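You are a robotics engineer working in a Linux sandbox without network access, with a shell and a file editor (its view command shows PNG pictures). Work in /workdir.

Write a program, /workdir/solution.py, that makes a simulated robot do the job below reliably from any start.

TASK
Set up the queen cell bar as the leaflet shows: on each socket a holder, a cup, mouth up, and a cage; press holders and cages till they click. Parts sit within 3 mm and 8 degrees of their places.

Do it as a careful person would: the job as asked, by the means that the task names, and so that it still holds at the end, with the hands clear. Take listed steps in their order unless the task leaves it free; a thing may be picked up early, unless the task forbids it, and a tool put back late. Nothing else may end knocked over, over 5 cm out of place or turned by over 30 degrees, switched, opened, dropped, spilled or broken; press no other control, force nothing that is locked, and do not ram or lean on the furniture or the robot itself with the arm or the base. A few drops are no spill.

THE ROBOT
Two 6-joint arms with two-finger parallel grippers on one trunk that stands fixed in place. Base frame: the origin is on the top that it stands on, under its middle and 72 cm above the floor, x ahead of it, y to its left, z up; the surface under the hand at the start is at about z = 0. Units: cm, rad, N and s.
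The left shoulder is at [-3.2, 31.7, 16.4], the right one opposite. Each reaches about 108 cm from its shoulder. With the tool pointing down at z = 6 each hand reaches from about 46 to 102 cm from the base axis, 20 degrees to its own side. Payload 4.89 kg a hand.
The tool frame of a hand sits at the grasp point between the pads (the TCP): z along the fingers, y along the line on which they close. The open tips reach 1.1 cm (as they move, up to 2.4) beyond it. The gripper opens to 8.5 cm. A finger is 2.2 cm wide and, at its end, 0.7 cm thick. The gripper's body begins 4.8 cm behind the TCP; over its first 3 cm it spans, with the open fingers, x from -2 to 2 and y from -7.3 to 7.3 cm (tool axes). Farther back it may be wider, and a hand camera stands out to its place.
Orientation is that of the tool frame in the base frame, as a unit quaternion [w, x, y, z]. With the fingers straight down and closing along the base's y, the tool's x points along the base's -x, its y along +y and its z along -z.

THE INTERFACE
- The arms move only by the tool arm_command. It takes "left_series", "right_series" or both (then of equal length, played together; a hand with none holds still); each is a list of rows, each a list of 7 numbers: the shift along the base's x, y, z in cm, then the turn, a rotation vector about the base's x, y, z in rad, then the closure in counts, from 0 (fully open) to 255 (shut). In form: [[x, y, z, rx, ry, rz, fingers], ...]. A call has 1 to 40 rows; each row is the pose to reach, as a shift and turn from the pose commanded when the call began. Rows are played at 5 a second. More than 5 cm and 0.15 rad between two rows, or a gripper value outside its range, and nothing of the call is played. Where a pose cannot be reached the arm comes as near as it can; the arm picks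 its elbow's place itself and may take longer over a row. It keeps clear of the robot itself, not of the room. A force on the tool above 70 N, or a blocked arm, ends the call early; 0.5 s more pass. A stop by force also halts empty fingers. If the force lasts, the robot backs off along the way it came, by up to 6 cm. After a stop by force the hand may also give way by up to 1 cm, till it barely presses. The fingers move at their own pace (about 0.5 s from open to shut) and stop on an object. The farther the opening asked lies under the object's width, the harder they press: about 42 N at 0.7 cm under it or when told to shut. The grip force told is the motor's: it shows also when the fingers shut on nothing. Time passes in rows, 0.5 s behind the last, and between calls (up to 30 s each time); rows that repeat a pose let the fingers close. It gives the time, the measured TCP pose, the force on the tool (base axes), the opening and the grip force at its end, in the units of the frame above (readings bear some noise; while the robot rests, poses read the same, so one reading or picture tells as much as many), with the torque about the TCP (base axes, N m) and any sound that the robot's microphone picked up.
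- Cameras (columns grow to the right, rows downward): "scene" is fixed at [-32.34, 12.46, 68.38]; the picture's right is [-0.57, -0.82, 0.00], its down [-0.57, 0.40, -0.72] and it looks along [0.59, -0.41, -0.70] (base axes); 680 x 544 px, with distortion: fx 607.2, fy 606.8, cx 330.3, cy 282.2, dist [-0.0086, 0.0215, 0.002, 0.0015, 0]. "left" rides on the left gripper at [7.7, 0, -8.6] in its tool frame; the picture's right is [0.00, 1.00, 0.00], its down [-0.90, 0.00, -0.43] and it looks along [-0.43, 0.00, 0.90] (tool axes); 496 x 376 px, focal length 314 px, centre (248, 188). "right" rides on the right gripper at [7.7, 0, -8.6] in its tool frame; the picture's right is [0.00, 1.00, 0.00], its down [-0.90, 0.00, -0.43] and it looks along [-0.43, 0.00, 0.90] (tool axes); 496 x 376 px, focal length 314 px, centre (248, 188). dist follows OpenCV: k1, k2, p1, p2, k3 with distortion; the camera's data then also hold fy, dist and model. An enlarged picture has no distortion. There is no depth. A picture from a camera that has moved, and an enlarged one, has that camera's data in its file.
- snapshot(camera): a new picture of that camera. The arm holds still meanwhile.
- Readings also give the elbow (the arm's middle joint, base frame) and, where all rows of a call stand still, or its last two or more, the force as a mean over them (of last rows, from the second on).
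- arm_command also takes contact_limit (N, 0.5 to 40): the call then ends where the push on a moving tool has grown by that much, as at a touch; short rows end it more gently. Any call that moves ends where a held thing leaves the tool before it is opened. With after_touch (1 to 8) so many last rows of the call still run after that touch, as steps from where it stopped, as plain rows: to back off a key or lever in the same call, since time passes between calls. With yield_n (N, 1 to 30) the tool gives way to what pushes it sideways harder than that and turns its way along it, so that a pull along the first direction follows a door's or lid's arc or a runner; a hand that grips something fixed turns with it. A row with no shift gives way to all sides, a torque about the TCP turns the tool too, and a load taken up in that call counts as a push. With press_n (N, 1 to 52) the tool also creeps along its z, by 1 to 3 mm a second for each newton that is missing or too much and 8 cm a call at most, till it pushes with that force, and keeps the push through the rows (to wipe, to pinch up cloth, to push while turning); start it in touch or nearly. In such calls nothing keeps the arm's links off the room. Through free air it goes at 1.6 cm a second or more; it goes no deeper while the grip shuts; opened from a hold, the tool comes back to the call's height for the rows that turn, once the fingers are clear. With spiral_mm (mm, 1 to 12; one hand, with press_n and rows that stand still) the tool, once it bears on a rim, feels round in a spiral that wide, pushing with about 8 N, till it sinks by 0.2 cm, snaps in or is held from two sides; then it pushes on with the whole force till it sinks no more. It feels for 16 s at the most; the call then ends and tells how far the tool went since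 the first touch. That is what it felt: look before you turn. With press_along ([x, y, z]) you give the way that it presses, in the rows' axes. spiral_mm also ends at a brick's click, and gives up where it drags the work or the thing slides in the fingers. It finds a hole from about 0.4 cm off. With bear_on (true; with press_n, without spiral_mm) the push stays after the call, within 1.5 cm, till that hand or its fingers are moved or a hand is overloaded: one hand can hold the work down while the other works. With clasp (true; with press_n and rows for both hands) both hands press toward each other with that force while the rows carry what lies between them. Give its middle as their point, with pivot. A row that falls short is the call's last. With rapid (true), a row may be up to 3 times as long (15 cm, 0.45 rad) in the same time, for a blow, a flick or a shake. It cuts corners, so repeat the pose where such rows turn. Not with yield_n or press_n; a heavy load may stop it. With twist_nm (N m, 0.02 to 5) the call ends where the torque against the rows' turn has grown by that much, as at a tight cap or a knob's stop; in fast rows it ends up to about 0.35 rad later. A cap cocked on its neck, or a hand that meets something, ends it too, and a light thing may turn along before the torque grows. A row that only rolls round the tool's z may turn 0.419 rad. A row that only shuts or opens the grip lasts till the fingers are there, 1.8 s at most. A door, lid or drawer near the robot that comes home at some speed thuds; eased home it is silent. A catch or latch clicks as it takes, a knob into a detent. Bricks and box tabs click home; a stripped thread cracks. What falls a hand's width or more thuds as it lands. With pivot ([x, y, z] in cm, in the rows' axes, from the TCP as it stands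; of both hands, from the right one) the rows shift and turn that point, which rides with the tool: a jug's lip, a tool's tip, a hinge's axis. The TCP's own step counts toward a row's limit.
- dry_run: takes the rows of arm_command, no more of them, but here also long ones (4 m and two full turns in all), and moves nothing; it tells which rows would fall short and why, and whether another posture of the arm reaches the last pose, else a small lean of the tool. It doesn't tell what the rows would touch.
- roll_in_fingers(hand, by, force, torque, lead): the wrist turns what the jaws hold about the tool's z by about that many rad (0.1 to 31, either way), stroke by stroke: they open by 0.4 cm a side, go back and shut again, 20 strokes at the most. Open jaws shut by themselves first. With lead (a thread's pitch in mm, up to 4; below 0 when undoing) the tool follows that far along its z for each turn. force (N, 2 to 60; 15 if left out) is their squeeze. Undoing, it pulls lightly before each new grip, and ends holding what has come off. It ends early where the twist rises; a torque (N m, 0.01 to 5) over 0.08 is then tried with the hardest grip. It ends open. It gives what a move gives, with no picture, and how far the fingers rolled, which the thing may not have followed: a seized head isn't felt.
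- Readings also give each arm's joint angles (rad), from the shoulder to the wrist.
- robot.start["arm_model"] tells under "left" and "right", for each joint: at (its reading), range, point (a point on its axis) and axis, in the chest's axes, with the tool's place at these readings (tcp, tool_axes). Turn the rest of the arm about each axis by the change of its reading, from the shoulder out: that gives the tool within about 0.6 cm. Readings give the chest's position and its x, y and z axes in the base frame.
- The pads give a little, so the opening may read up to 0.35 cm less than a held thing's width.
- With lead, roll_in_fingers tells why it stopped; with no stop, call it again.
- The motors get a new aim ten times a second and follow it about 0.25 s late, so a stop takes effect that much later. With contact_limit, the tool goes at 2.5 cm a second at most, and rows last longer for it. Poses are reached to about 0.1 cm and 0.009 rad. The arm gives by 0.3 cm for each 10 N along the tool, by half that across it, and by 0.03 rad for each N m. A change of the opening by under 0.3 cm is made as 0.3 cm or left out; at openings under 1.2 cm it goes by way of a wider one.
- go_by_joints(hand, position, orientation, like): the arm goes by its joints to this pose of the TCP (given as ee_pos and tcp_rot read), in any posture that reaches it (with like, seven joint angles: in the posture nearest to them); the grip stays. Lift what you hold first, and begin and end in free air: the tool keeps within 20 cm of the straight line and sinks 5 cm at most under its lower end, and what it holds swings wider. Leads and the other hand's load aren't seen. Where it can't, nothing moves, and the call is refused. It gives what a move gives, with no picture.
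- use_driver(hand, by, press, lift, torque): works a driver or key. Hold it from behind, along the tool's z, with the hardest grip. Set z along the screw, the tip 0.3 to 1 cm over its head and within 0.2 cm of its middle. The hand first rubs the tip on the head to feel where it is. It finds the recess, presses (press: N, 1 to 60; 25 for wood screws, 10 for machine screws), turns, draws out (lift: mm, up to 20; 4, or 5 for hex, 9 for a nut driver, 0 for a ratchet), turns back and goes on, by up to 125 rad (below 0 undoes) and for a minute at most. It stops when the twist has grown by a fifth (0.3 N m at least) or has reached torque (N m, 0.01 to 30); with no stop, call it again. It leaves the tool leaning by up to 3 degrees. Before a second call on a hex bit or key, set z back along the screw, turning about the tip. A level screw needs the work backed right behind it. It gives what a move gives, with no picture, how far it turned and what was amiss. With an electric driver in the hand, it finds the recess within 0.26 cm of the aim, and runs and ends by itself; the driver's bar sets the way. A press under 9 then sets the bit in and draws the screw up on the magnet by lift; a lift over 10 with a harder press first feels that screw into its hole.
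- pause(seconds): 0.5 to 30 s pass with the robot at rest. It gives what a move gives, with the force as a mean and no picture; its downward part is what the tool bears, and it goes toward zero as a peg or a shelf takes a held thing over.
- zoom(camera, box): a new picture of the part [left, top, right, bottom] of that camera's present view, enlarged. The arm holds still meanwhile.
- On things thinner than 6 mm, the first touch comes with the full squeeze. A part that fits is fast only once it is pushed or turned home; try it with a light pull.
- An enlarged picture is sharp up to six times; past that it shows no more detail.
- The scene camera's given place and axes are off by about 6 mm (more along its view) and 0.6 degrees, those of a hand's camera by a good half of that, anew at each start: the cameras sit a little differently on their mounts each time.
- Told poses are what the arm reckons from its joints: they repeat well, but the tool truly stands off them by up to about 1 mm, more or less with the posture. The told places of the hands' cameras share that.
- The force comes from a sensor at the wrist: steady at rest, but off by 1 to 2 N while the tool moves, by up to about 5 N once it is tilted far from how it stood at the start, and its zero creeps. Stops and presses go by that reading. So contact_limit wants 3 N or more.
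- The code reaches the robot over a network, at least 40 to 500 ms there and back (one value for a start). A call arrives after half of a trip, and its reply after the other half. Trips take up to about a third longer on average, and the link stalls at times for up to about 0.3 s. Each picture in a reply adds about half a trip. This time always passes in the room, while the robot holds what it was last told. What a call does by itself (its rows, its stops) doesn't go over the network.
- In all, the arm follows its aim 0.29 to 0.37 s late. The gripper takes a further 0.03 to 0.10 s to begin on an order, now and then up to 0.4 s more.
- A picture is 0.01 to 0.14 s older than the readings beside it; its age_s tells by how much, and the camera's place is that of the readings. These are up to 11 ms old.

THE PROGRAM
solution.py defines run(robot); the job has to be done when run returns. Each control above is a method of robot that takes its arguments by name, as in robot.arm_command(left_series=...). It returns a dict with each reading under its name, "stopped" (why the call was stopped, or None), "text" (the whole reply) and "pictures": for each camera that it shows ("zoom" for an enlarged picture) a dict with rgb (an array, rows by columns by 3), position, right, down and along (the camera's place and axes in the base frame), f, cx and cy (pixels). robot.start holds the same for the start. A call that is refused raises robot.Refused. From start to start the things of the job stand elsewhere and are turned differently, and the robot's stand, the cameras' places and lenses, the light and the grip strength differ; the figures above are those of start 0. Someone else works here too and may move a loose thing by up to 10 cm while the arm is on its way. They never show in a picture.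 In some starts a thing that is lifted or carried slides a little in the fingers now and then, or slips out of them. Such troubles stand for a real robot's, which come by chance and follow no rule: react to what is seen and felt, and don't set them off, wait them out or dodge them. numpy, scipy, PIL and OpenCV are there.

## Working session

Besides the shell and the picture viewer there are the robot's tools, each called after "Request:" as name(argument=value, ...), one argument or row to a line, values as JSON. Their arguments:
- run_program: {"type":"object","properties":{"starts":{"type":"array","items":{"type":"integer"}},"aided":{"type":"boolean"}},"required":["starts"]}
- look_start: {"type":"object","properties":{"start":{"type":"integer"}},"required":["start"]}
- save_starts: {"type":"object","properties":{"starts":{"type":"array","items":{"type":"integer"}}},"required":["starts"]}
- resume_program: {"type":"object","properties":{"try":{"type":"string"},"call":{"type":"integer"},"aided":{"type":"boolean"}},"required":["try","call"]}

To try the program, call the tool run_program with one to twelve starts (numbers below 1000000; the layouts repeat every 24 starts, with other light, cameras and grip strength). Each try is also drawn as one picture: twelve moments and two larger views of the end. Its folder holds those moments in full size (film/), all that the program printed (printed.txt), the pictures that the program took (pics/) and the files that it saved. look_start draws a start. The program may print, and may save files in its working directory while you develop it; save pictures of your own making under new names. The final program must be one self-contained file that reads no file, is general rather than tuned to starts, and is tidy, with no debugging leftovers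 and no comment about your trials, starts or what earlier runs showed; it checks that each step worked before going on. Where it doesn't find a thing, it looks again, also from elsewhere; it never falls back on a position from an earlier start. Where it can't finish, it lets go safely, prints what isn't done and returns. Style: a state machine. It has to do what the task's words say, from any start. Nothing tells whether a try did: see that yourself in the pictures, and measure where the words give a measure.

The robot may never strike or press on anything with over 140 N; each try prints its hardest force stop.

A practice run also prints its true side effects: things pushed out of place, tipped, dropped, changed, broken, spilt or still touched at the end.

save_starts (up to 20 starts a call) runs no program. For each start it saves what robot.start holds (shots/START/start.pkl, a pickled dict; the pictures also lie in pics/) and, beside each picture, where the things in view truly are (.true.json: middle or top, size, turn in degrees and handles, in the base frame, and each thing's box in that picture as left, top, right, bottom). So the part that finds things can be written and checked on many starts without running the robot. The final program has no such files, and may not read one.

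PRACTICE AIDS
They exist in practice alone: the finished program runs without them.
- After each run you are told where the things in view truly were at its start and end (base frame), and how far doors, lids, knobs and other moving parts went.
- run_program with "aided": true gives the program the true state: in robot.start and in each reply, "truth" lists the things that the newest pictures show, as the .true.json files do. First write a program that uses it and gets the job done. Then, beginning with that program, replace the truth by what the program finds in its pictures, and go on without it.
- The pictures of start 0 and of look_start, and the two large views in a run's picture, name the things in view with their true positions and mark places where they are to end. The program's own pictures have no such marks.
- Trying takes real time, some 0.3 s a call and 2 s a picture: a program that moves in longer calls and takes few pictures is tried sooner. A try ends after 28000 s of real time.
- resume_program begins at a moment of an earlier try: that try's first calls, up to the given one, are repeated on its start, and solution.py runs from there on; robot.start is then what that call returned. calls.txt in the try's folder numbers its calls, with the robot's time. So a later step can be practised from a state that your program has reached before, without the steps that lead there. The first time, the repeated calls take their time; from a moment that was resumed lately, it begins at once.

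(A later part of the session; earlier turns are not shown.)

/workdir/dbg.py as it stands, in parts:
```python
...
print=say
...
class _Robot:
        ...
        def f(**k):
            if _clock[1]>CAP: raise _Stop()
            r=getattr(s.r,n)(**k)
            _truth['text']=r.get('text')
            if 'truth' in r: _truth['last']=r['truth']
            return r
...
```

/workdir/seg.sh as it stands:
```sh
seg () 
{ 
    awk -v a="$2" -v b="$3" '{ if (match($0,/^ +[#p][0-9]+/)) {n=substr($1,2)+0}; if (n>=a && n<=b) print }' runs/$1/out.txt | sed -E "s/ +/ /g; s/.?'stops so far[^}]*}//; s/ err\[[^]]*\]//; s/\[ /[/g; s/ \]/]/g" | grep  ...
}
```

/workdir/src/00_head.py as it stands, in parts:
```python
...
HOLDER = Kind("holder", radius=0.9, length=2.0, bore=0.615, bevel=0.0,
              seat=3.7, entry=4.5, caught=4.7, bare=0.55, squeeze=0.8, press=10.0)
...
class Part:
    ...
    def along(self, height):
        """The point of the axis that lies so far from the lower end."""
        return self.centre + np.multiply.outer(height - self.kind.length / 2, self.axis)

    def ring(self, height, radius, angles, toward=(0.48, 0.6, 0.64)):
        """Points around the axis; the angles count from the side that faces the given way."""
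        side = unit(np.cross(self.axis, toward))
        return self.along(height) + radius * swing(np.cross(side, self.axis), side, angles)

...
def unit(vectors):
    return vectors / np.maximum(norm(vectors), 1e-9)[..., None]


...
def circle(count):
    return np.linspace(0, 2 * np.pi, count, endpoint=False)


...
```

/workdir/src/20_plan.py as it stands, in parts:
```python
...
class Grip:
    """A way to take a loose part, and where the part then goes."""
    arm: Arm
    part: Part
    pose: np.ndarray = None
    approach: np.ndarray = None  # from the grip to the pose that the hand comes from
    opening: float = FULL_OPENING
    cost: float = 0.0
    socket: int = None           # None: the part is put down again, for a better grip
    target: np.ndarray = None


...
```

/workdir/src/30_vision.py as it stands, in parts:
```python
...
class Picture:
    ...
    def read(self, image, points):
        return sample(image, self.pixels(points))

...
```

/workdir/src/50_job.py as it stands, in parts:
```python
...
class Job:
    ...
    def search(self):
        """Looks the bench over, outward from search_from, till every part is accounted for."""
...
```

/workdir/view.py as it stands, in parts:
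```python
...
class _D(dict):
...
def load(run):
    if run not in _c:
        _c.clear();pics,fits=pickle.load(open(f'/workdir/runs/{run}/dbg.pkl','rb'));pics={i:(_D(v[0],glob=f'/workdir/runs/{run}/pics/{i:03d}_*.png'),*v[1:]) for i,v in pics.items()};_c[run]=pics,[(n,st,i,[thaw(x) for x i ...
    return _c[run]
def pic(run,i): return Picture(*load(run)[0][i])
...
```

```bash
cd /workdir && . ./seg.sh; seg 016_start10 316 334 170 | grep -v find_part; echo; seg 016_start10 350 368 170 | grep -v find_part
```

```text
 #316 l n21 at[41.75 53.49 30.56] F[-1. 1.1 0.4] w8.53/0 
 #317 l n17 at[13.56 19.79 7.78] F[-0.3 1. 0.5] w2.75/0 
 p319 fit_resting cup [14.24 20.64 0.6] [-0.6 -0.8 0.] found 0.91 d[0.04 -0.04 0.] 0.7deg
 p319 with_ends_told [-0.6 -0.8 0.] True
PICK t=556 #319 [2, 2, 2, 1] loose 5 
 #320 l n10 at[13.52 19.74 2.8] F[0.1 0.9 0.9] w2.75/0 
 #321 l n1 at[13.52 19.74 2.8] F[0.3 0.8 1.] w1.19/20 low[14.7 21.29 0.6] 
 p322 fit_held cup [14.17 20.62 0.04] [-0.61 -0.8 -0.] found 0.73 d[-0.01 -0.02 -0.56] 0.0deg
 TRUE ref cup d[-0.08 0.06 -0.] tilt 90 yaw -35.0
 #323 l n4 at[13.59 19.73 7.78] F[0.2 0.6 0.] w1.19/20 low[14.76 21.29 5.58] 
ALIGN t=564 #323 [2, 2, 2, 1] loose 4 
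 #324 l n19 at[25.69 -8.96 8.61] F[0.2 0.8 1.5] w1.19/20 low[23.49 -8.95 6.65] 
 p325 bar True [23.25 0.11] -90.10
 #326 l n1 at[25.47 -8.89 8.74] F[0.1 0.6 0.8] w1.19/20 low[23.27 -8.88 6.78] 
 p327 fit_held cup [22.58 -8.88 7.75] [-0. -0. 1.] found 0.69 d[-0.16 0. 0.14] 0.0deg
 TRUE held cup d[0.11 -0.02 0.01] tilt 2 yaw -35.0
 #328 l n1 at[25.57 -8.86 8.41] F[-0.3 0.9 1.2] w1.19/20 low[23.22 -8.85 6.6] 
 p329 fit_held cup [22.74 -8.87 7.27] [-0. -0. 1.] found 0.67 d[0.08 -0. -0.15] 0.0deg
 TRUE held cup d[0.28 -0.04 -0.1] tilt 2 yaw -35.0
 #330 l n1 at[25.49 -8.86 8.72] F[-0.3 0.9 1.] w1.19/20 low[23.22 -8.87 6.76] 
 p331 fit_held cup [22.65 -8.88 7.56] [-0. -0. 1.] found 0.62 d[-0. 0. -0.01] 0.0deg
 TRUE held cup d[0.19 -0.03 -0.06] tilt 2 yaw -34.0
INSERT t=574 #331 [2, 2, 2, 1] loose 4 
 #332 l n9 at[25.51 -8.89 7.56] F[0.2 0.4 1.3] w1.19/20 low[23.24 -8.9 5.6] {'stopped': 'touch'}
 #333 l n2 at[25.68 -8.93 7.49] F[-0.4 2.5 4.6] w1.16/20 low[23.4 -9.03 5.54] {'the left tool ': '[0.11, -0.04, 0.01]'}
 #334 l n1 at[25.42 -8.91 8.57] F[-0.1 1. 0.3] w1.16/20 low[23.14 -8.92 6.62] 
ALIGN t=596 #334 [2, 2, 2, 1] loose 4 

 p351 fit_resting cup [35.17 0.02 0.6] [-0.49 -0.87 0.] found 0.93 d[0.14 0.01 0.] 0.3deg
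 p351 with_ends_told [-0.49 -0.87 0.] True
PICK t=624 #351 [2, 2, 2, 1] loose 5 
 #352 l n11 at[34.69 -0.97 2.74] F[-0.3 0.7 1.] w2.72/0 
 #353 l n1 at[34.69 -0.97 2.75] F[-0.3 0.7 1.3] w1.16/19 low[35.61 0.69 0.61] 
 p354 fit_held cup [35.17 -0.02 0.59] [-0.49 -0.87 -0.] found 0.79 d[-0.02 0. 0.] 0.0deg
 TRUE ref cup d[0.01 0.03 0.01] tilt 90 yaw -29.0
 #355 l n4 at[34.62 -0.96 7.82] F[-0.5 0.4 1.1] w1.16/19 low[35.54 0.7 5.68] 
ALIGN t=633 #355 [2, 2, 2, 1] loose 4 
 #356 l n22 at[25.3 -8.32 8.62] F[-0.5 0.7 1.4] w1.16/19 low[23.23 -8.88 6.73] 
 p357 bar True [23.31 0.07] -90.08
 #358 l n1 at[25.29 -8.42 8.52] F[-0.3 0.8 1.1] w1.16/19 low[23.21 -8.97 6.64] 
 p359 fit_held cup [23.15 -8.96 7.45] [0. 0. 1.] found 0.73 d[-0.05 -0.02 -0.] 0.0deg
 TRUE held cup d[0.09 -0.03 0.05] tilt 0 yaw -19.0
INSERT t=641 #359 [2, 2, 2, 1] loose 4 
 #360 l n9 at[25.44 -8.4 7.65] F[0.2 0.2 1.6] w1.16/19 low[23.37 -8.95 5.75] {'stopped': 'touch'}
 #361 l n2 at[25.56 -8.29 7.41] F[0. 0.3 0.7] w1.16/19 low[23.46 -8.81 5.55] {'stopped': 'it sank and bears again, or is held from two sides', 'the left tool ': '[0.14, 0
 #362 l n1 at[25.34 -8.37 8.58] F[-0.3 1.2 0.2] w1.16/19 low[23.27 -8.92 6.69] 
ALIGN t=653 #362 [2, 2, 2, 1] loose 4 
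 #363 l n3 at[25.34 -8.37 8.58] F[-0.3 1.4 0.2] w1.16/19 low[23.27 -8.92 6.69] 
 p364 bar True [23.26 0.13] -89.98
 #365 l n1 at[25.34 -8.38 8.59] F[0.6 1. 0.4] w1.16/19 low[23.28 -8.91 6.68] 
 p366 fit_held cup [23.24 -8.92 7.49] [-0.01 -0.01 1.] found 0.73 d[-0.06 -0.02 -0.] 0.0deg
 TRUE held cup d[0.1 -0.07 0.01] tilt 1 yaw -19.0
INSERT t=656 #366 [2, 2, 2, 1] loose 4 
 #367 l n9 at[25.41 -8.29 7.6] F[0.2 0.1 1.2] w1.16/20 low[23.35 -8.84 5.69] {'stopped': 'touch'}
 #368 l n2 at[25.44 -8.19 7.41] F[3.8 -6.1 6.] w1.19/19 low[23.37 -8.75 5.53] {'the left tool ': '[0.05, 0.12, -0.18]'}
```

```bash
cd /workdir && . ./seg.sh; grep -n "TRUE seated3" -B2 runs/016_start10/out.txt | cut -c1-150 | head -30; seg 016_start10 384 396 190 | grep -v find_part;  python3 view.py 3 420 016_start10 322 325 327 357 359 366
```

```text
282-    p207 fit_part holder [23.37 -8.93  5.33] [-0.01 -0.    1.  ] found 1.00 d[-0.09  0.    0.63] 0.5deg
283-    p207 with_ends_told [-0.01 -0.    1.  ] True
284:  TRUE seated3 holder d[ 0.04 -0.07  0.5 ] tilt 0 yaw 160.0
--
294-    p215 fit_part holder [23.4  -8.98  4.9 ] [-0. -0.  1.] found 0.99 d[-0.06 -0.04  0.2 ] 0.2deg
295-    p215 with_ends_told [-0. -0.  1.] True
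296:  TRUE seated3 holder d[ 0.04 -0.07  0.  ] tilt 0 yaw 160.0
--
309-    p220 fit_part holder [23.3  -8.93  4.93] [-0.  0.  1.] found 0.99 d[-0.16  0.    0.23] 0.3deg
310-    p220 with_ends_told [-0.  0.  1.] True
311:  TRUE seated3 holder d[ 0.04 -0.07  0.  ] tilt 0 yaw 160.0
--
1074-    p802 fit_part cup [23.36 -9.05  5.92] [ 0.02 -0.    1.  ] found 0.83 d[ 0.   -0.1   0.12] 0.9deg
1075-    p802 with_ends_told [ 0.02 -0.    1.  ] True
1076:  TRUE seated3 cup d[ 0.24 -0.15  0.  ] tilt 1 yaw 150.0
--
1089-    p807 fit_part cup [23.35 -8.96  6.06] [ 0.01 -0.01  1.  ] found 0.86 d[-0.   -0.01  0.26] 0.9deg
1090-    p807 with_ends_told [ 0.01 -0.01  1.  ] True
1091:  TRUE seated3 cup d[ 0.24 -0.15  0.  ] tilt 1 yaw 150.0
--
1218-    p891 fit_part cage [23.48 -9.03  6.23] [-0.02  0.    1.  ] found 0.94 d[ 0.04 -0.02  0.03] 1.1deg
1219-    p891 with_ends_told [-0.02  0.    1.  ] True
1220:  TRUE seated3 cage d[0.06 0.02 0.  ] tilt 0 yaw -98.0
--
1348-    p974 fit_part cage [23.45 -8.97  6.18] [0.01 0.   1.  ] found 1.00 d[ 0.    0.01 -0.02] 0.7deg
1349-    p974 with_ends_told [0.01 0.   1.  ] True
1350:  TRUE seated3 cage d[ 0.05 -0.02  0.  ] tilt 0 yaw -98.0
 #384 l n23 at[25.43 -8.24 8.47] F[0.7 -0.1 0.1] w1.16/18 low[23.26 -8.82 6.66] 
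 p385 bar True [23.27 0.11] -89.95
 #386 l n1 at[25.43 -8.25 8.56] F[0.3 -0.1 0.9] w1.16/19 low[23.28 -8.83 6.73] 
 p387 fit_held cup [23.33 -8.78 7.56] [-0. 0. 1.] found 0.75 d[-0.04 -0.01 -0.] 0.0deg
 TRUE held cup d[0.22 -0.09 -0.07] tilt 1 yaw -18.0
INSERT t=716 #387 [2, 2, 2, 1] loose 4 
 #388 l n9 at[25.43 -8.33 7.52] F[0.8 1.1 1.4] w1.16/19 low[23.28 -8.9 5.68] {'stopped': 'touch'}
 #389 l n2 at[25.86 -8.44 7.39] F[-1.2 5.6 9.4] w1.16/18 low[23.67 -9.06 5.61] {'the left tool ': '[0.38, -0.13, -0.06]'}
 #390 l n1 at[25.46 -8.41 8.39] F[0.2 0.4 0.1] w1.16/19 low[23.33 -9. 6.53] 
ALIGN t=738 #390 [2, 2, 2, 1] loose 4 
 #391 l n3 at[25.46 -8.3 8.47] F[-0.1 0.7 0.2] w1.16/19 low[23.3 -8.89 6.65] 
 p392 bar True [23.27 0.02] -89.90
 #393 l n1 at[25.46 -8.39 8.56] F[0.4 0.8 0.2] w1.16/18 low[23.3 -8.96 6.73] 
 p394 fit_held cup [23.36 -8.95 7.54] [0. 0. 1.] found 0.71 d[-0.02 -0.01 0.02] 0.0deg
 TRUE held cup d[0.21 -0.01 -0.03] tilt 2 yaw -18.0
INSERT t=742 #394 [2, 2, 2, 1] loose 4 
 #395 l n9 at[25.5 -8.45 7.5] F[0.3 1.6 0.8] w1.16/20 low[23.34 -9.02 5.67] {'stopped': 'touch'}
 #396 l n2 at[25.53 -8.45 7.38] F[1.9 1. 5.6] w1.16/19 low[23.36 -9.03 5.57] {'the left tool ': '[0.06, -0.01, -0.09]'}Traceback (most recent call last):
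  File "/workdir/view.py", line 27, in <module>
    else: ims.append(shown(run,int(a)))
                     ~~~~~^^^^^^^^^^^^
  File "/workdir/view.py", line 15, in shown
    i=min(load(run)[0],key=lambda k:abs(k-i));p=pic(run,i);im=np.ascontiguousarray(load(run)[0][i][0]['rgb']).copy();F=[f for f in load(run)[1] if f[2]==i];t=f'{run[9:]}:{i}'
                                                ~~~^^^^^^^
  File "/workdir/view.py", line 11, in pic
    def pic(run,i): return Picture(*load(run)[0][i])
                           ~~~~~~~^^^^^^^^^^^^^^^^^^
  File "src", line 777, in __init__
  File "/workdir/view.py", line 6, in __missing__
    def __missing__(s,k): return cv2.imread(glob.glob(s['glob'])[0])[...,::-1].copy()
                                            ~~~~~~~~~~~~~~~~~~~~^^^
IndexError: list index out of range
```

View /workdir/v/a.png

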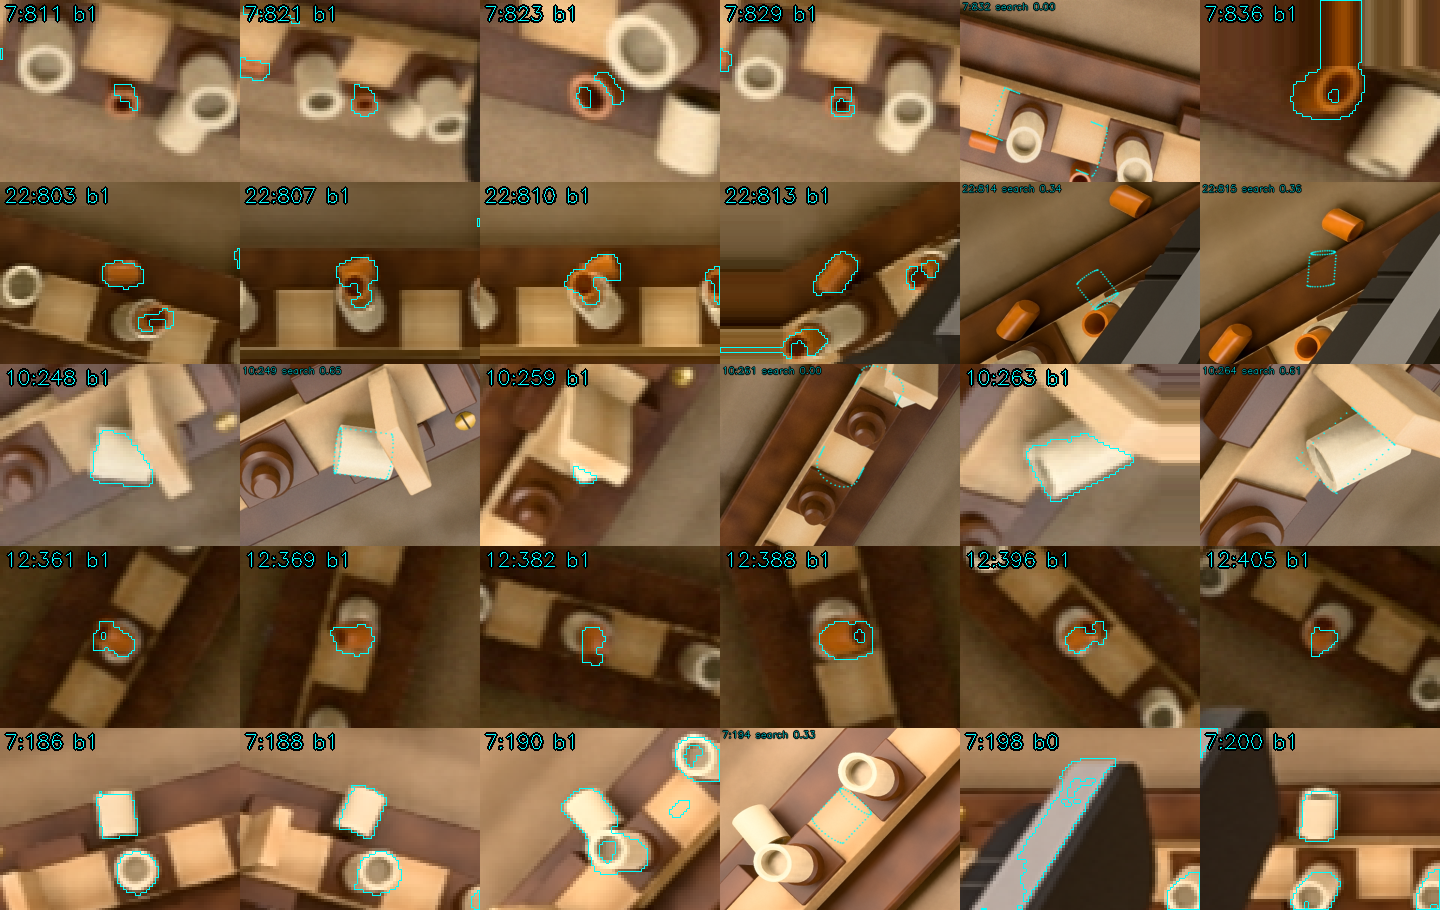

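```bash
cd /workdir && cat view.py; ls runs/016_start10/pics | head -5; ls runs/016_start10/pics | wc -l; ls runs/016_start10/pics | sed -n '100,110p'; ls runs/016_start10; df -h /workdir | tail -1
```

```text
exec(open('/workdir/ex/d.py').read())
KK={k.name:k for k in STEPS}
def thaw(x): return Part(KK[x[1]],*x[2:]) if isinstance(x,tuple) and x and isinstance(x[0],str) and x[0]=='part' else KK[x[1]] if isinstance(x,tuple) and x and isinstance(x[0],str) and x[0]=='kind' else x
_c={}
class _D(dict):
    def __missing__(s,k): return cv2.imread(glob.glob(s['glob'])[0])[...,::-1].copy()
def load(run):
    if run not in _c:
        _c.clear();pics,fits=pickle.load(open(f'/workdir/runs/{run}/dbg.pkl','rb'));pics={i:(_D(v[0],glob=f'/workdir/runs/{run}/pics/{i:03d}_*.png'),*v[1:]) for i,v in pics.items()};_c[run]=pics,[(n,st,i,[thaw(x) for x in a],[thaw(x) for x in r]) for n,st,i,a,r in fits]
    return _c[run]
def pic(run,i): return Picture(*load(run)[0][i])
def label(im,t):
    im=np.ascontiguousarray(im);cv2.putText(im,t,(4,20),0,.65,(0,0,0),4);cv2.putText(im,t,(4,20),0,.65,(0,255,255),1);return im
def shown(run,i):
    i=min(load(run)[0],key=lambda k:abs(k-i));p=pic(run,i);im=np.ascontiguousarray(load(run)[0][i][0]['rgb']).copy();F=[f for f in load(run)[1] if f[2]==i];t=f'{run[9:]}:{i}'
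    P=[f for f in F if f[0] in('fit_part','fit_resting','find_part','fit_held','fit_seated') and f[4][0] is not None]
    if P:
        f=max(P,key=lambda f:f[4][1]);draw(p,tube_outline(f[4][0],p.eye),im);t+=f' {f[1]} {f[4][1]:.2f}'
    for f in F:
        if f[0]=='bar':
            L=place(f[4][0],bar_outline(f[4][0],p));draw(p,L[p.shows(L.mean(1))],im)
    return label(im,t)
if __name__=='__main__':
    ims=[];cols=int(sys.argv[1]);w=int(sys.argv[2])
    for a in sys.argv[3:]:
        if '_' in a: run=a
        else: ims.append(shown(run,int(a)))
    sheet(ims,cols,size=(w,w*376//496))
000_left.json
000_left.png
000_right.json
000_right.png
000_scene.json
1028
1004_zoom.png
1005_zoom.json
1005_zoom.png
1006_zoom.json
1006_zoom.png
1007_zoom.json
1007_zoom.png
1008_zoom.json
1008_zoom.png
1010_zoom.json
1010_zoom.png
calls.txt
dbg.pkl
film
film.png
out.txt
pics
printed.txt
solution.py
/dev/vda        252G  9.4G   72G  12% /
```

```bash
cd /workdir && python3 - <<'E'
import pickle,glob,re,os
pics,_=pickle.load(open('runs/016_start10/dbg.pkl','rb'))
fs=sorted(glob.glob('runs/016_start10/pics/*.png'),key=lambda f:int(os.path.basename(f).split('_')[0]))
print(len(pics),len(fs)); print(list(pics)[:14],[os.path.basename(f) for f in fs[:17]]); print(list(pics)[-3:],fs[-3:])
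E
head -5 runs/016_start10/calls.txt | cut -c1-150; wc -l runs/016_start10/calls.txt
```

```text
511 514
[2, 3, 4, 6, 7, 8, 12, 14, 15, 16, 17, 18, 19, 20] ['000_scene.png', '000_left.png', '000_right.png', '002_zoom.png', '003_zoom.png', '004_left.png', '007_zoom.png', '008_zoom.png', '009_right.png', '014_left.png', '017_left.png', '018_zoom.png', '019_zoom.png', '021_zoom.png', '022_zoom.png', '023_zoom.png', '024_zoom.png']
[972, 973, 974] ['runs/016_start10/pics/1038_zoom.png', 'runs/016_start10/pics/1039_zoom.png', 'runs/016_start10/pics/1040_zoom.png']
1 3.4 s arm_command
2 3.6 s zoom
3 3.9 s zoom
4 4.6 s snapshot
5 8.2 s arm_command
977 runs/016_start10/calls.txt
```

```bash
cd /workdir && python3 - <<'E'
s=open('view.py').read()
s=s.replace("pics={i:(_D(v[0],glob=f'/workdir/runs/{run}/pics/{i:03d}_*.png'),*v[1:]) for i,v in pics.items()}","fs=sorted(glob.glob(f'/workdir/runs/{run}/pics/*.png'),key=lambda f:int(f.split('/')[-1].split('_')[0]))[-len(pics):];pics={i:(_D(v[0],glob=f),*v[1:]) for (i,v),f in zip(sorted(pics.items()),fs)}")
open('view.py','w').write(s)
E
python3 view.py 3 420 016_start10 322 325 327 357 359 385
```

```text
(no output)
```

View /workdir/v/a.png

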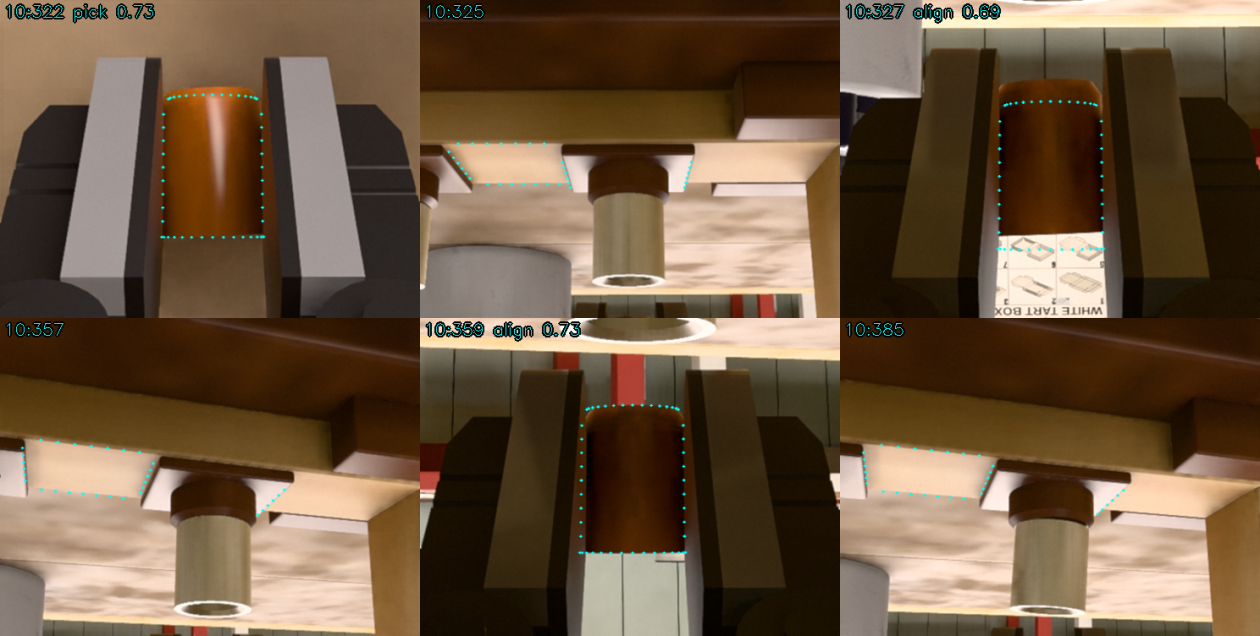

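```bash
cd /workdir && . ./seg.sh; seg 016_start4 547 568 170 | grep -v find_part; echo; seg 016_start7 138 156 150 | grep -v find_part; cat ex/b1.py
```

```text
 #547 r n4 at[44.23 -22.08 7.69] F[-0.3 -0.1 -1.1] w4.25/0 
APPROACH t=977 #547 [3, 3, 3, 2] loose 1 right cage[44.21 -22.15 1.35] [0.5 -0.87 -0.] tilt 45 cost 0.9 sock 3 fails 2.5
 #548 r n9 at[45.32 -24.05 7.65] F[-1.1 -0.4 -1.2] w4.25/0 
 p551 fit_resting cage [44.58 -21.91 1.35] [0.49 -0.87 0.] found 0.84 d[0.37 0.24 0.] 0.3deg
 p551 with_ends_told [0.49 -0.87 0.] True
PICK t=980 #551 [3, 3, 3, 2] loose 1 
 #552 r n11 at[45.58 -23.77 2.71] F[-0.3 -0.6 -0.9] w4.25/0 
 #553 r n1 at[45.58 -23.78 2.71] F[-0.4 -1. -0.8] w2.64/36 low[42.93 -19.06 1.35] 
 p554 fit_held cage [44.55 -21.87 1.4] [0.49 -0.87 -0.] found 0.86 d[0.02 0.05 0.06] 0.0deg
 TRUE ref cage d[-0.04 0.03 -0.04] tilt 90 yaw 30.0
 #555 r n4 at[45.71 -23.84 7.64] F[0. -0.7 -2.1] w2.51/33 low[43.04 -19.14 6.27] 
ALIGN t=988 #555 [3, 3, 3, 2] loose 0 
 #556 r n23 at[34.56 -27.54 13.02] F[0.7 -0.4 0.] w2.51/33 low[33.61 -28.51 7.61] 
 p557 bar True [27.28 -22.14] -44.81
 #558 r n1 at[34.66 -27.49 13.01] F[0.1 -0.6 0.] w2.51/33 low[33.7 -28.46 7.6] 
 p559 fit_held cage [33.81 -28.22 11.61] [-0. 0. 1.] found 0.42 d[0.04 0.24 0.74] 0.0deg
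 TRUE held cage d[-0.7 -0.73 -0.01] tilt 11 yaw 25.0
 #560 r n1 at[34.61 -27.76 12.26] F[0.3 0. 0.] w2.51/33 low[33.69 -28.48 7.58] 
 p561 fit_held cage [33.76 -28.44 10.84] [-0. -0. 1.] found 0.41 d[-0. 0. 0.01] 0.0deg
 TRUE held cage d[-0.79 -1.04 -0.67] tilt 11 yaw 25.0
INSERT t=997 #561 [3, 3, 3, 2] loose 0 
 #562 r n24 at[34.59 -27.75 12.14] F[0.3 -0.7 1.4] w2.51/33 low[33.66 -28.48 7.47] {'stopped': 'touch'}
 #563 r n1 at[34.59 -27.76 12.22] F[-0.1 -0.8 -1.2] w2.51/33 low[33.67 -28.49 7.55] 
ALIGN t=1000 #563 [3, 3, 3, 2] loose 0 
 #564 r n3 at[34.58 -27.76 12.35] F[0.1 -0.7 -1.2] w2.51/32 low[33.65 -28.48 7.68] 
 p565 bar True [27.26 -22.17] -44.86
 #566 r n1 at[34.51 -27.78 12.25] F[0.6 -0.4 -1.] w2.51/33 low[33.63 -28.5 7.57] 
 p567 fit_held cage [33.76 -28.38 10.9] [-0.01 -0. 1.] found 0.38 d[0.08 0.1 0.07] 0.0deg
 TRUE held cage d[-0.8 -1. -0.76] tilt 10 yaw 26.0
 #568 r n1 at[34.52 -27.77 12.25] F[0.6 -0.7 -0.4] w2.51/33 low[33.59 -28.49 7.58] 

 #138 l n22 at[27.52 4.12 9.31] F[0.3 0.6 0.7] w1.77/30 low[27.55 4.14 6.35] 
 #139 l n5 at[28.45 2.9 8.46] F[-0.5 0.5 0.7] w1.77/29 low[28.48 2.88 5.5] 
 p140 bar True [28.59 0.03] -89.88
 #141 l n1 at[28.57 2.96 8.44] F[0.1 0.3 0.8] w1.77/30 low[28.6 2.97 5.48] 
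 p142 fit_held holder [28.68 2.97 6.61] [0. -0.01 1.] found 0.78 d[-0.01 -0. -0.01] 0.0deg
 TRUE held holder d[-0.13 0.03 -0.01] tilt 0 yaw -102.0
INSERT t=223 #142 [1, 0, 1, 0] loose 9 
 #143 l n10 at[28.56 2.99 7.33] F[0.1 0.2 1.2] w1.77/29 low[28.59 2.97 4.37] {'stopped': 'touch'}
 #144 l n1 at[28.49 3. 7.33] F[-0.8 1. 5.8] w1.77/29 low[28.52 2.98 4.37] 
 #145 l n1 at[28.51 2.99 7.3] F[-0.8 1.3 8.] w1.77/29 low[28.55 2.97 4.34] 
 #146 l n1 at[28.49 3.01 7.24] F[-1.5 -0.8 10.] w1.77/30 low[28.52 2.99 4.28] 
 #147 l n1 at[28.48 3. 7.23] F[-1.9 2. 11.5] w1.77/29 low[28.51 2.99 4.27] 
 #148 l n1 at[28.48 3. 7.23] F[-0.5 0.4 4.] w1.77/29 low[28.51 2.99 4.27] 
RELEASE t=233 #148 [1, 0, 1, 0] loose 9 
 #149 l n1 at[28.49 3. 7.11] F[0.1 -0.1 1.3] w2.79/0 
 #150 l n4 at[28.49 3.01 13.12] F[-0.3 0.5 0.3] w2.79/0 
VERIFY t=236 #150 [1, 0, 1, 0] loose 9 
 p151 fit_part holder [28.59 2.74 3.69] [0.01 -0. 1.] found 0.26 d[0. -0.29 -1.01] 0.6deg
 TRUE seated1 holder d[-0.29 -1.03 0.4] tilt 57 yaw -105.0
 #152 l n5 at[35.97 3.07 20.49] F[-0.3 0. 1.7] w8.51/0 
 p153 bar True [28.63 0.06] -89.97
 p154 fit_part holder [28.63 3.07 3.43] [-0.12 0.01 0.99] found 0.44 d[-0. 0. -1.27] 7.0deg
 TRUE seated1 holder d[-0.93 -3.46 -1.1] tilt 180 yaw 81.0
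 #155 l n4 at[31.63 3.08 15.02] F[-0.1 -0.1 1.9] w8.51/0 
 p156 bar True [28.63 0.05] -90.02
exec(open('/workdir/view.py').read().split("if __name")[0])
O=[]
for run in sorted(sum([glob.glob(f'runs/{p}_*/dbg.pkl') for p in sys.argv[1:]],[])):
    run=run.split('/')[1]
    if run in('015_start4','015_start10'): continue
    pics,fits=load(run);tb=true_room(int(run.split('start')[1])).bar
    if abs(tb[0,3]-27.2)<.01: tb[:2,3]=27.22,-22.27
    steep=None;last=None
    for n,st,i,a,r in fits:
        if n=='bar':
            p=pic(run,i);k=np.argmin([norm(p.pixels(place(tb,[x,0,2.6]))-p.size/2) for x in SOCKETS]);S=[SOCKETS[k],0,0];el=unit(p.eye-place(tb,S)-2.6*UP)[2]
            if el>.6 and p.focal>400: steep=r[0]
            last=(p,a,r,S,el) if st=='align' else None
        if n=='held' and last and last[4]<.6 and a[2]:
            p,a0,r0,S,el=last;last=None
            free,f=fit_pose([(p,p.rgb)],bar_outline,r0[0],(.5,.5,.5,0,0,.01),.3)
            he=np.array(a[2]['centre'])-a[0].centre
            e=lambda b:local(tb,place(b,S)+he)[:2]-S[:2]
            O.append([*e(r0[0]),*e(free),*e(steep),free[2,3],el,*(he@tb[:3,:3])[:2]])
O=np.array(O);print(len(O));print(np.sqrt((O**2).mean(0)));print(np.percentile(abs(O),[50,90,100],0));print(np.sqrt((((O[:,2:4]+O[:,4:6])/2)**2).mean(0)),np.sqrt((((O[:,0:2]+O[:,4:6])/2)**2).mean(0)))
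```

```bash
cd /workdir && cat > ex/h1.py <<'E'
import re,glob,sys,collections
C=collections.Counter()
for f in sorted(glob.glob('/workdir/runs/01[3-9]*/out.txt')+glob.glob('/workdir/runs/0[2-9]*/out.txt')):
    L=open(f).read().split('\n')
    for i,l in enumerate(L):
        if l.startswith('INSERT'):
            j=i+1
            while j<len(L) and L[j].startswith(' '): j+=1
            if not L[j].startswith('RELEASE'): continue
            t=next((x for x in L[j:j+9] if 'TRUE seated' in x),None)
            if not t or sys.argv[1] not in t: continue
            d=[float(x) for x in re.search(r'd\[(.*?)\]',t)[1].split()];tilt=int(re.search(r'tilt (\d+)',t)[1])
            lows=[float(re.search(r'low\[(.*?)\]',x)[1].split()[2]) for x in L[i+1:j] if 'low[' in x]
            C[(round(d[2],1),min(tilt//3*3,9))]+=1
            if tilt>4: print(f.split('/')[3],L[i][:20],lows,d,tilt)
print(sorted(C.items()))
E
python3 ex/h1.py holder; . ./seg.sh; seg 016_start7 208 250 130 | grep -v find_part
```

```text
013_start0 INSERT t=87 #62 [0,  [4.88, 4.42, 4.43, 4.38, 4.33, 4.3, 4.3, 4.3] [0.18, 0.04, 0.8] 7
013_start3 INSERT t=186 #136 [1 [4.96, 4.33, 4.34, 4.31, 4.28, 4.26, 4.25, 4.25, 4.25] [0.03, -0.14, 0.8] 5
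014_start20 INSERT t=280 #165 [1 [4.24, 4.04, 3.85, 3.81, 3.81, 3.82, 3.81, 3.81] [0.22, 0.07, 0.1] 180
014_start3 INSERT t=154 #103 [1 [4.43, 4.44, 4.4, 4.37, 4.33, 4.28, 4.29] [0.02, -0.11, 0.8] 7
014_start4 INSERT t=153 #92 [1, [4.45, 4.45, 4.45, 4.45, 4.45, 4.44] [0.07, 0.03, 0.8] 11
014_start6 INSERT t=230 #129 [1 [4.46, 4.44, 4.37, 4.35, 4.34, 4.35] [-0.06, -0.12, 0.8] 5
015_start12 INSERT t=388 #247 [1 [4.69, 4.69, 4.7, 4.69, 4.67, 4.67, 4.66, 4.67] [-0.37, -0.26, 0.7] 21
015_start21 INSERT t=309 #194 [1 [4.4, 4.4, 4.34, 4.32, 4.3, 4.3] [0.13, 0.13, 0.8] 8
015_start4 INSERT t=148 #90 [1, [4.43, 4.43, 4.35, 4.33, 4.31, 4.32] [0.1, -0.12, 0.8] 6
016_start10 INSERT t=204 #122 [1 [4.07, 4.07, 4.02, 3.98, 3.97, 3.98] [-0.0, 0.01, 0.5] 7
016_start21 INSERT t=134 #95 [0, [4.38, 4.39, 4.37, 4.31, 4.28, 4.29] [-0.11, 0.15, 0.8] 10
016_start4 INSERT t=484 #282 [1 [4.44, 4.42, 4.36, 4.35, 4.32, 4.33] [-0.16, -0.13, 0.8] 9
016_start7 INSERT t=223 #142 [1 [4.37, 4.37, 4.34, 4.28, 4.27, 4.27] [-0.29, -1.03, 0.4] 57
[((0.1, 9), 1), ((0.2, 0), 1), ((0.4, 0), 13), ((0.4, 9), 1), ((0.5, 0), 37), ((0.5, 3), 1), ((0.5, 6), 1), ((0.6, 0), 28), ((0.7, 0), 8), ((0.7, 9), 1), ((0.8, 0), 6), ((0.8, 3), 5), ((0.8, 6), 4), ((0.8, 9), 3), ((0.9, 0), 1)]
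 #208 l n8 at[28.56 3.03 8.52] F[-0.2 0.1 0.4] w1.77/32 low[28.6 3.04 5.54] 
 p209 bar True [28.53 0.08] -89.99
 #210 l n1 at[28.47 3.01 8.49] F[-0.2 -0.5 0.6] w1.77/32 low[28.49 3.04 5.51] 
 p211 fit_held holder [28.54 3.12 6.61] [-0. -0. 1.] found 0.70 d[0.01 0. 0.01] 0.0deg
 TRUE held holder d[-0.01 -0.09 -0.01] tilt 180 yaw 36.0
INSERT t=327 #211 [1, 0, 1, 1] loose 8 
 #212 l n10 at[28.53 2.96 6.77] F[-0.2 -0.3 1.4] w1.77/32 low[28.56 2.99 3.79] {'stopped': 'touch'}
 #213 l n1 at[28.53 2.96 6.77] F[-1.4 1. 6.8] w1.77/32 low[28.56 2.99 3.79] 
 #214 l n1 at[28.53 2.96 6.77] F[-1.8 1.6 9.] w1.77/32 low[28.56 2.99 3.79] 
 #215 l n1 at[28.54 2.96 6.77] F[-2.3 2.3 11.7] w1.77/32 low[28.57 2.99 3.79] 
 #216 l n1 at[28.54 2.95 6.77] F[-0.7 0.7 3.8] w1.77/32 low[28.57 2.98 3.79] 
RELEASE t=336 #216 [1, 0, 1, 1] loose 8 
 #217 l n1 at[28.53 2.94 6.66] F[-0.3 -0.1 0.7] w2.79/0 
 #218 l n5 at[28.5 3.02 12.72] F[-0.4 -0.3 0.2] w2.79/0 
VERIFY t=339 #218 [1, 0, 1, 1] loose 8 
 p219 fit_part holder [28.62 3.09 4.94] [-0.01 -0. 1.] found 0.62 d[0.09 0. 0.24] 0.5deg
 p219 with_ends_told [0.01 0. -1.] True
PUSH_HOME t=339 #219 [1, 0, 1, 1] loose 8 
 #220 l n3 at[28.51 2.99 10.57] F[0.2 -0.1 0.7] w0.76/0 
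 #221 l n13 at[28.55 3.08 8.27] F[-0.2 0. 0.8] w0.76/0 {'stopped': 'touch'}
 #222 l n1 at[28.57 3.07 8.26] F[-1.4 1. 8.3] w0.8/1 
 #223 l n1 at[28.56 3.06 8.26] F[-0.5 -0.5 11.1] w0.29/0 
 #224 l n1 at[28.57 3.08 8.22] F[-1.7 1.9 22.4] w0.68/0 
 #225 l n1 at[28.59 3.08 8.21] F[-2.1 3.5 30.5] w0.72/1 
 #226 l n1 at[28.6 3.07 8.21] F[-3.5 4.4 38.1] w0.72/1 
 #227 l n1 at[28.59 3.08 8.18] F[-4.3 6. 45.6] w0.76/3 
 #228 l n1 at[28.65 3.05 8.27] F[0.7 -1. 1.6] w0.21/0 {'stopped': 'the force on the tool passed its limit at 70 N (the readings ar
 #229 l n1 at[28.59 3.02 8.24] F[-4.2 3.7 15.8] w0.0/4 
 #230 l n1 at[28.63 3.01 8.27] F[-3. 4.7 23.7] w0.72/2 
 #231 l n1 at[28.58 3.05 8.22] F[-4.3 1.5 26.1] w0.76/0 
 #232 l n1 at[28.59 3.03 8.19] F[-2.8 3.7 33.8] w0.76/1 
 #233 l n1 at[28.6 3.02 8.19] F[-3.7 4.7 41.8] w0.8/2 
 #234 l n1 at[28.54 3.08 8.23] F[-0.2 -0.3 3.6] w0.0/13 {'stopped': 'the force on the tool passed its limit at 73 N (the readings 
 #235 l n1 at[28.54 3.08 8.22] F[-1.8 1.3 11.1] w0.0/13 
 #236 l n1 at[28.54 3.08 8.21] F[-3.2 2.8 19.3] w0.0/14 
 #237 l n1 at[28.54 3.08 8.21] F[-4.7 4.7 27.3] w0.0/13 
 #238 l n1 at[28.53 3.11 8.2] F[-2.6 3.8 34.3] w0.0/13 
 #239 l n1 at[28.53 3.11 8.2] F[-3.8 5.1 42.] w0.0/13 
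 #240 l n1 at[28.53 3.11 8.19] F[-5.2 6.2 47.7] w0.0/13 
 #241 l n1 at[28.53 3.12 8.19] F[-4.4 3.5 49.5] w0.0/13 
 #242 l n1 at[28.53 3.12 8.19] F[-5.9 4.4 54.7] w0.0/13 
 #243 l n1 at[28.49 3.16 8.22] F[1.6 -3. 12.7] w0.0/13 
 #244 l n1 at[28.32 3.33 8.28] F[-0.7 0.7 2.7] w0.72/0 {'stopped': 'the held thing left the tool'}
 #245 l n4 at[28.47 3.1 13.1] F[-0.5 -0.2 0.7] w3.33/0 
VERIFY t=380 #245 [1, 0, 1, 1] loose 8 
 p246 fit_part holder [28.7 3.04 5.02] [-0.01 -0. 1.] found 0.62 d[0.17 -0.04 0.32] 0.3deg
 p246 with_ends_told [0.01 0. -1.] True
 TRUE seated1 holder d[0.07 -0.18 0.1] tilt 180 yaw 35.0
PUSH_HOME t=380 #246 [1, 0, 1, 1] loose 8 
 #247 l n3 at[28.59 3.05 10.59] F[0.3 0. 0.5] w0.65/0 
 #248 l n13 at[28.51 3.08 8.28] F[-0.5 -0.1 0.1] w0.65/0 {'stopped': 'touch'}
 #249 l n1 at[28.52 3.07 8.27] F[-1.8 1.1 8.2] w0.65/0 
 #250 l n1 at[28.53 3.06 8.26] F[-3.5 3.3 16.7] w0.68/1 
```

```bash
cd /workdir && . ./seg.sh; seg 016_start7 199 207 150 | grep -v find_part; python3 - <<'E'
import re,glob,collections
C=collections.Counter()
for f in sorted(glob.glob('/workdir/runs/016*/out.txt')):
    L=open(f).read().split('\n')
    for i,l in enumerate(L):
        if 'with_ends_told' in l:
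            t=next((x for x in L[i+1:i+7] if 'TRUE' in x),None)
            if t and (t is L[i+1] or L[i+1].startswith('PICK')):
                z=float(re.search(r'\[(.*?)\]',l)[1].split()[2]);tilt=int(re.search(r'tilt (\d+)',t)[1])
                if abs(z)>.7: C[(t.split()[1][:3],t.split()[2],'up' if tilt<45 else 'down',('up' if z>0 else 'down') if 'True' in l else '?')]+=1
for k in sorted(C): print(k,C[k])
E
python3 view.py 3 420 016_start7 203 151 219
```

```text
 #199 l n4 at[28.59 -8.95 13.14] F[-0.2 -0.1 0.3] w3.25/0 
VERIFY t=309 #199 [1, 0, 1, 0] loose 9 
 p200 fit_part holder [28.63 -8.91 4.91] [0.01 -0. 1.] found 0.96 d[0.01 0.06 0.21] 0.4deg
 p200 with_ends_told [0.01 -0. 1.] True
 TRUE seated3 holder d[-0.11 -0.03 0.] tilt 1 yaw 30.0
APPROACH t=309 #200 [1, 0, 1, 1] loose 9 left holder[27.94 -0.44 3.6] [0. 0. 1.] tilt 0 cost 4.4 sock 1 fails 0
 #201 l n12 at[27.95 -0.48 10.64] F[-0.2 0. 0.6] w3.25/0 
 p203 fit_resting holder [27.75 -0.44 3.6] [0. 0. 1.] found 0.70 d[-0.19 -0. 0.] 0.0deg
 p203 with_ends_told [0. 0. 1.] True
PICK t=315 #203 [1, 0, 1, 1] loose 9 
 #204 l n11 at[27.75 -0.48 5.58] F[0. 0.1 1.2] w3.25/0 
 #205 l n1 at[27.75 -0.48 5.58] F[-0.2 0. 1.2] w1.77/32 low[27.75 -0.46 2.6] 
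 p206 fit_held holder [27.71 -0.39 3.68] [0. 0. 1.] found 0.69 d[-0. 0.03 0.09] 0.0deg
 TRUE ref holder d[-0.02 0.02 0.01] tilt 179 yaw 81.0
 #207 l n4 at[27.81 -0.45 10.64] F[-0.1 0.2 0.1] w1.77/33 low[27.81 -0.4 7.66] 
ALIGN t=323 #207 [1, 0, 1, 1] loose 8 
('ref', 'cup', 'up', 'up') 26
('ref', 'holder', 'down', 'up') 1
('ref', 'holder', 'up', 'up') 44
('sea', 'cage', 'up', 'up') 35
('sea', 'cup', 'up', 'up') 38
('sea', 'holder', 'down', 'down') 2
('sea', 'holder', 'up', 'up') 66
```

View /workdir/v/a.png

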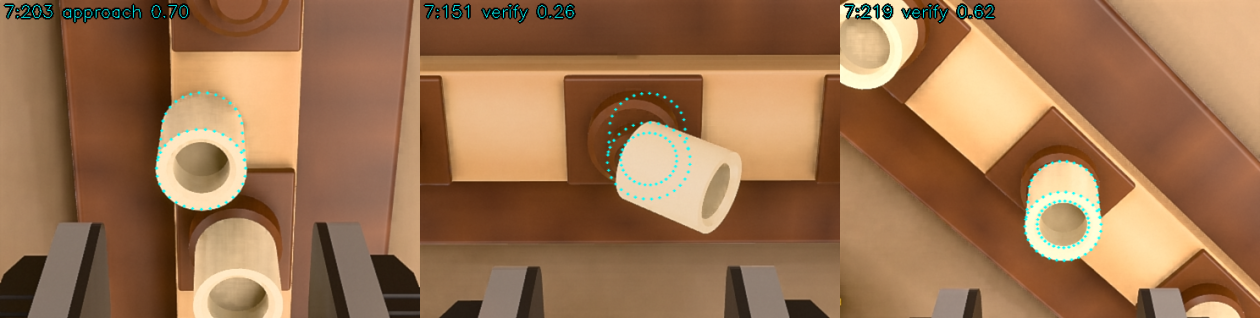

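```bash
cd /workdir && cat > ex/h2.py <<'E'
exec(open('/workdir/view.py').read().split("if __name")[0])
import re
D=[]
for run in sorted(sum([glob.glob(f'runs/{p}_*/dbg.pkl') for p in sys.argv[1:]],[])):
    run=run.split('/')[1]
    pics,fits=load(run)
    for k,(n,st,i,a,r) in enumerate(fits):
        if n=='with_ends_told' and a[0].kind is HOLDER and k+1<len(fits):
            t=None
            if st=='approach':
                for f in fits[k+1:k+3]:
                    if f[0]=='ref': t=f[3][2]
            elif fits[k+1][0]=='seat': t=fits[k+1][3][0]
            if t and not a[0].lying:
                p=pic(run,i);h=replace(a[0],axis=a[0].axis*np.sign(a[0].axis[2]))
                radii=np.arange(.3,1.05,.005);ang=circle(120)
                pts=h.ring(2-.13,radii[:,None,None],ang,p.eye-h.centre)
                D.append((run,i,st,t['tilt']>90,p.read(p.colour[...,2],pts),unit(p.eye-h.along(2.))@h.axis))
pickle.dump(D,open('/tmp/h2.pkl','wb'));print(len(D))
E
export OMP_NUM_THREADS=1; python3 ex/h2.py 013 014 015 016; cat > ex/h3.py <<'E'
import pickle,numpy as np
np.set_printoptions(precision=3,suppress=True,linewidth=200)
D=pickle.load(open('/tmp/h2.pkl','rb'));R=np.arange(.3,1.05,.005);m=(R>=.519)&(R<.66)
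for run,i,st,down,P,c in D:
    S=np.stack([P[:,24:37].mean(1),P[:,84:97].mean(1)],1);sl=abs(np.gradient(S[m],axis=0));b=R[m][sl.argmax(0)]
    if down or b.min()<=.588: print(run,i,st,down,b,sl.max(0),round(c,2))
E
python3 ex/h3.py
```

```text
204
014_start3 94 approach False [0.585 0.59 ] [0.022 0.01 ] 0.82
015_start12 258 verify False [0.655 0.52 ] [0.03 0.03] 0.6
016_start4 291 verify False [0.575 0.58 ] [0.016 0.014] 0.61
016_start7 203 approach True [0.56  0.575] [0.018 0.061] 0.9
016_start7 246 verify True [0.555 0.565] [0.024 0.05 ] 0.91
016_start7 261 verify True [0.565 0.575] [0.021 0.047] 0.9
```

```bash
cd /workdir && cat ex/off.py; ls runs | tr '\n' ' '; cat > /tmp/q.py <<'E'
import re,glob
for f in sorted(glob.glob('/workdir/runs/01[2-6]*/out.txt')):
    L=open(f).read().split('\n');k=''
    for i,l in enumerate(L):
        if l.startswith('APPROACH'): k=l
        if l.startswith('INSERT') and 'holder' in k and ' n2 ' in L[i+2]:
            t=next((x for x in L[i:i+22] if 'TRUE seated' in x or x.startswith('ALIGN')),'')
            print(f.split('/')[3],*[re.sub(' +',' ',x[x.index('low'):][:150]) for x in L[i+1:i+3] if 'low' in x],t[16:60])
E
python3 /tmp/q.py | cut -c1-260
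```

```text
_rng=np.random.default_rng();_oo=Job.over_socket;_off=[np.zeros(3)];_oin=Job.insert
def _over(s,h): return shifted(_oo(s,h),_off[0])
def _ins(s):
    k=s.grip.part.kind
    if not s.attempts:
        _off[0]=level(_rng.uniform(0,6.28))*{HOLDER:.2,CUP:.27,CAGE:.36}[k];say('  OFFSET',_off[0]);s.hand.glide(s.over_socket(k.entry+OVER_SOCKET))
    r=_oin(s);_off[0]=np.zeros(3);return r
Job.over_socket=_over;Job.insert=_ins
003_start10 003_start3 004_start22 005_start6 006_start10 007_start6 008_start0 008_start1 009_start10 009_start11 009_start12 009_start2 009_start3 009_start4 009_start5 009_start6 009_start7 009_start8 009_start9 010_start2 010_start3 011_start13 011_start14 011_start15 011_start16 011_start17 011_start18 011_start19 011_start2 012_start15 012_start2 012_start3 013_start0 013_start1 013_start14 013_start20 013_start23 013_start3 013_start4 013_start5 013_start6 013_start7 013_start8 013_start9 014_start20 014_start3 014_start4 014_start6 014_start7 014_start9 015_start10 015_start12 015_start21 015_start22 015_start4 015_start7 016_start10 016_start11 016_start12 016_start21 016_start22 016_start23 016_start4 016_start7 016_start23 low[ 22.37 -17.4 5.13] {'stopped': 'touch'} low[ 22.41 -17.06 5. ] {'stopped': 'it sank and bears again, or is held from two sides', 'the left tool ': '[0.08, 0.28, -0.09]', 'heard': 'snap'}  [0, 0, 0, 0] loose 11 
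```

```bash
cd /workdir && . ./seg.sh; for r in 012_start15 012_start2 012_start3; do grep -A14 "OFFSET" runs/$r/out.txt | head -32 | sed -E "s/ +/ /g; s/.?'stops so far[^}]*}//; s/ err\[[^]]*\]//; s/\[ /[/g; s/ \]/]/g; s/at\[[^]]*\]//" | grep -v -E "with_ends|VERIFY|RELEASE" | cut -c1-130 | head -14; done; grep -n "def insert" -A22 runs/011_start13/solution.py | head -40
```

```text
1478:    def insert(self):
1479-        """Lowers the part onto the socket, and presses it home if it is of a kind that clicks."""
1480-        hand, kind = self.hand, self.hand.held.kind
1481-        hand.glide(self.over_socket(kind.entry + 0.4))
1482-        if not self.holding():
1483-            return State.RECOVER
1484-        self.unloaded, hand.clicked = hand.force, False
1485-        hand.glide(self.over_socket(kind.seat), 0.2, contact_limit=4.0)
1486-        if self.lower_end()[2] > {HOLDER: 4.7, CUP: 5.45, CAGE: 5.5}[kind]:
1487-            hand.glide(self.over_socket(kind.entry + OVER_SOCKET))
1488-            self.attempts += 1
1489-            self.fail(0.4)
1490-            return State.ALIGN if self.attempts < 3 else State.PUT_DOWN
1491-        if kind.clicks:
1492-            self.push(9.0 if kind is HOLDER and self.grip.socket % 2 else GRIP_PUSH, self.over_socket(kind.seat - 0.4)[2, 3])
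1493-        return State.RELEASE
1494-
1495-    def release(self):
1496-        hand = self.hand
1497-        hand.held, self.attempts = None, 0
1498-        hand.set_opening(hand.width + 1.0)
1499-        hand.glide(shifted(hand.pose, (HOVER + 1.0) * UP), 1.5)
1500-        return State.VERIFYgrep: runs/012_start15/out.txt: No such file or directory
grep: runs/012_start2/out.txt: No such file or directory
grep: runs/012_start3/out.txt: No such file or directory
```

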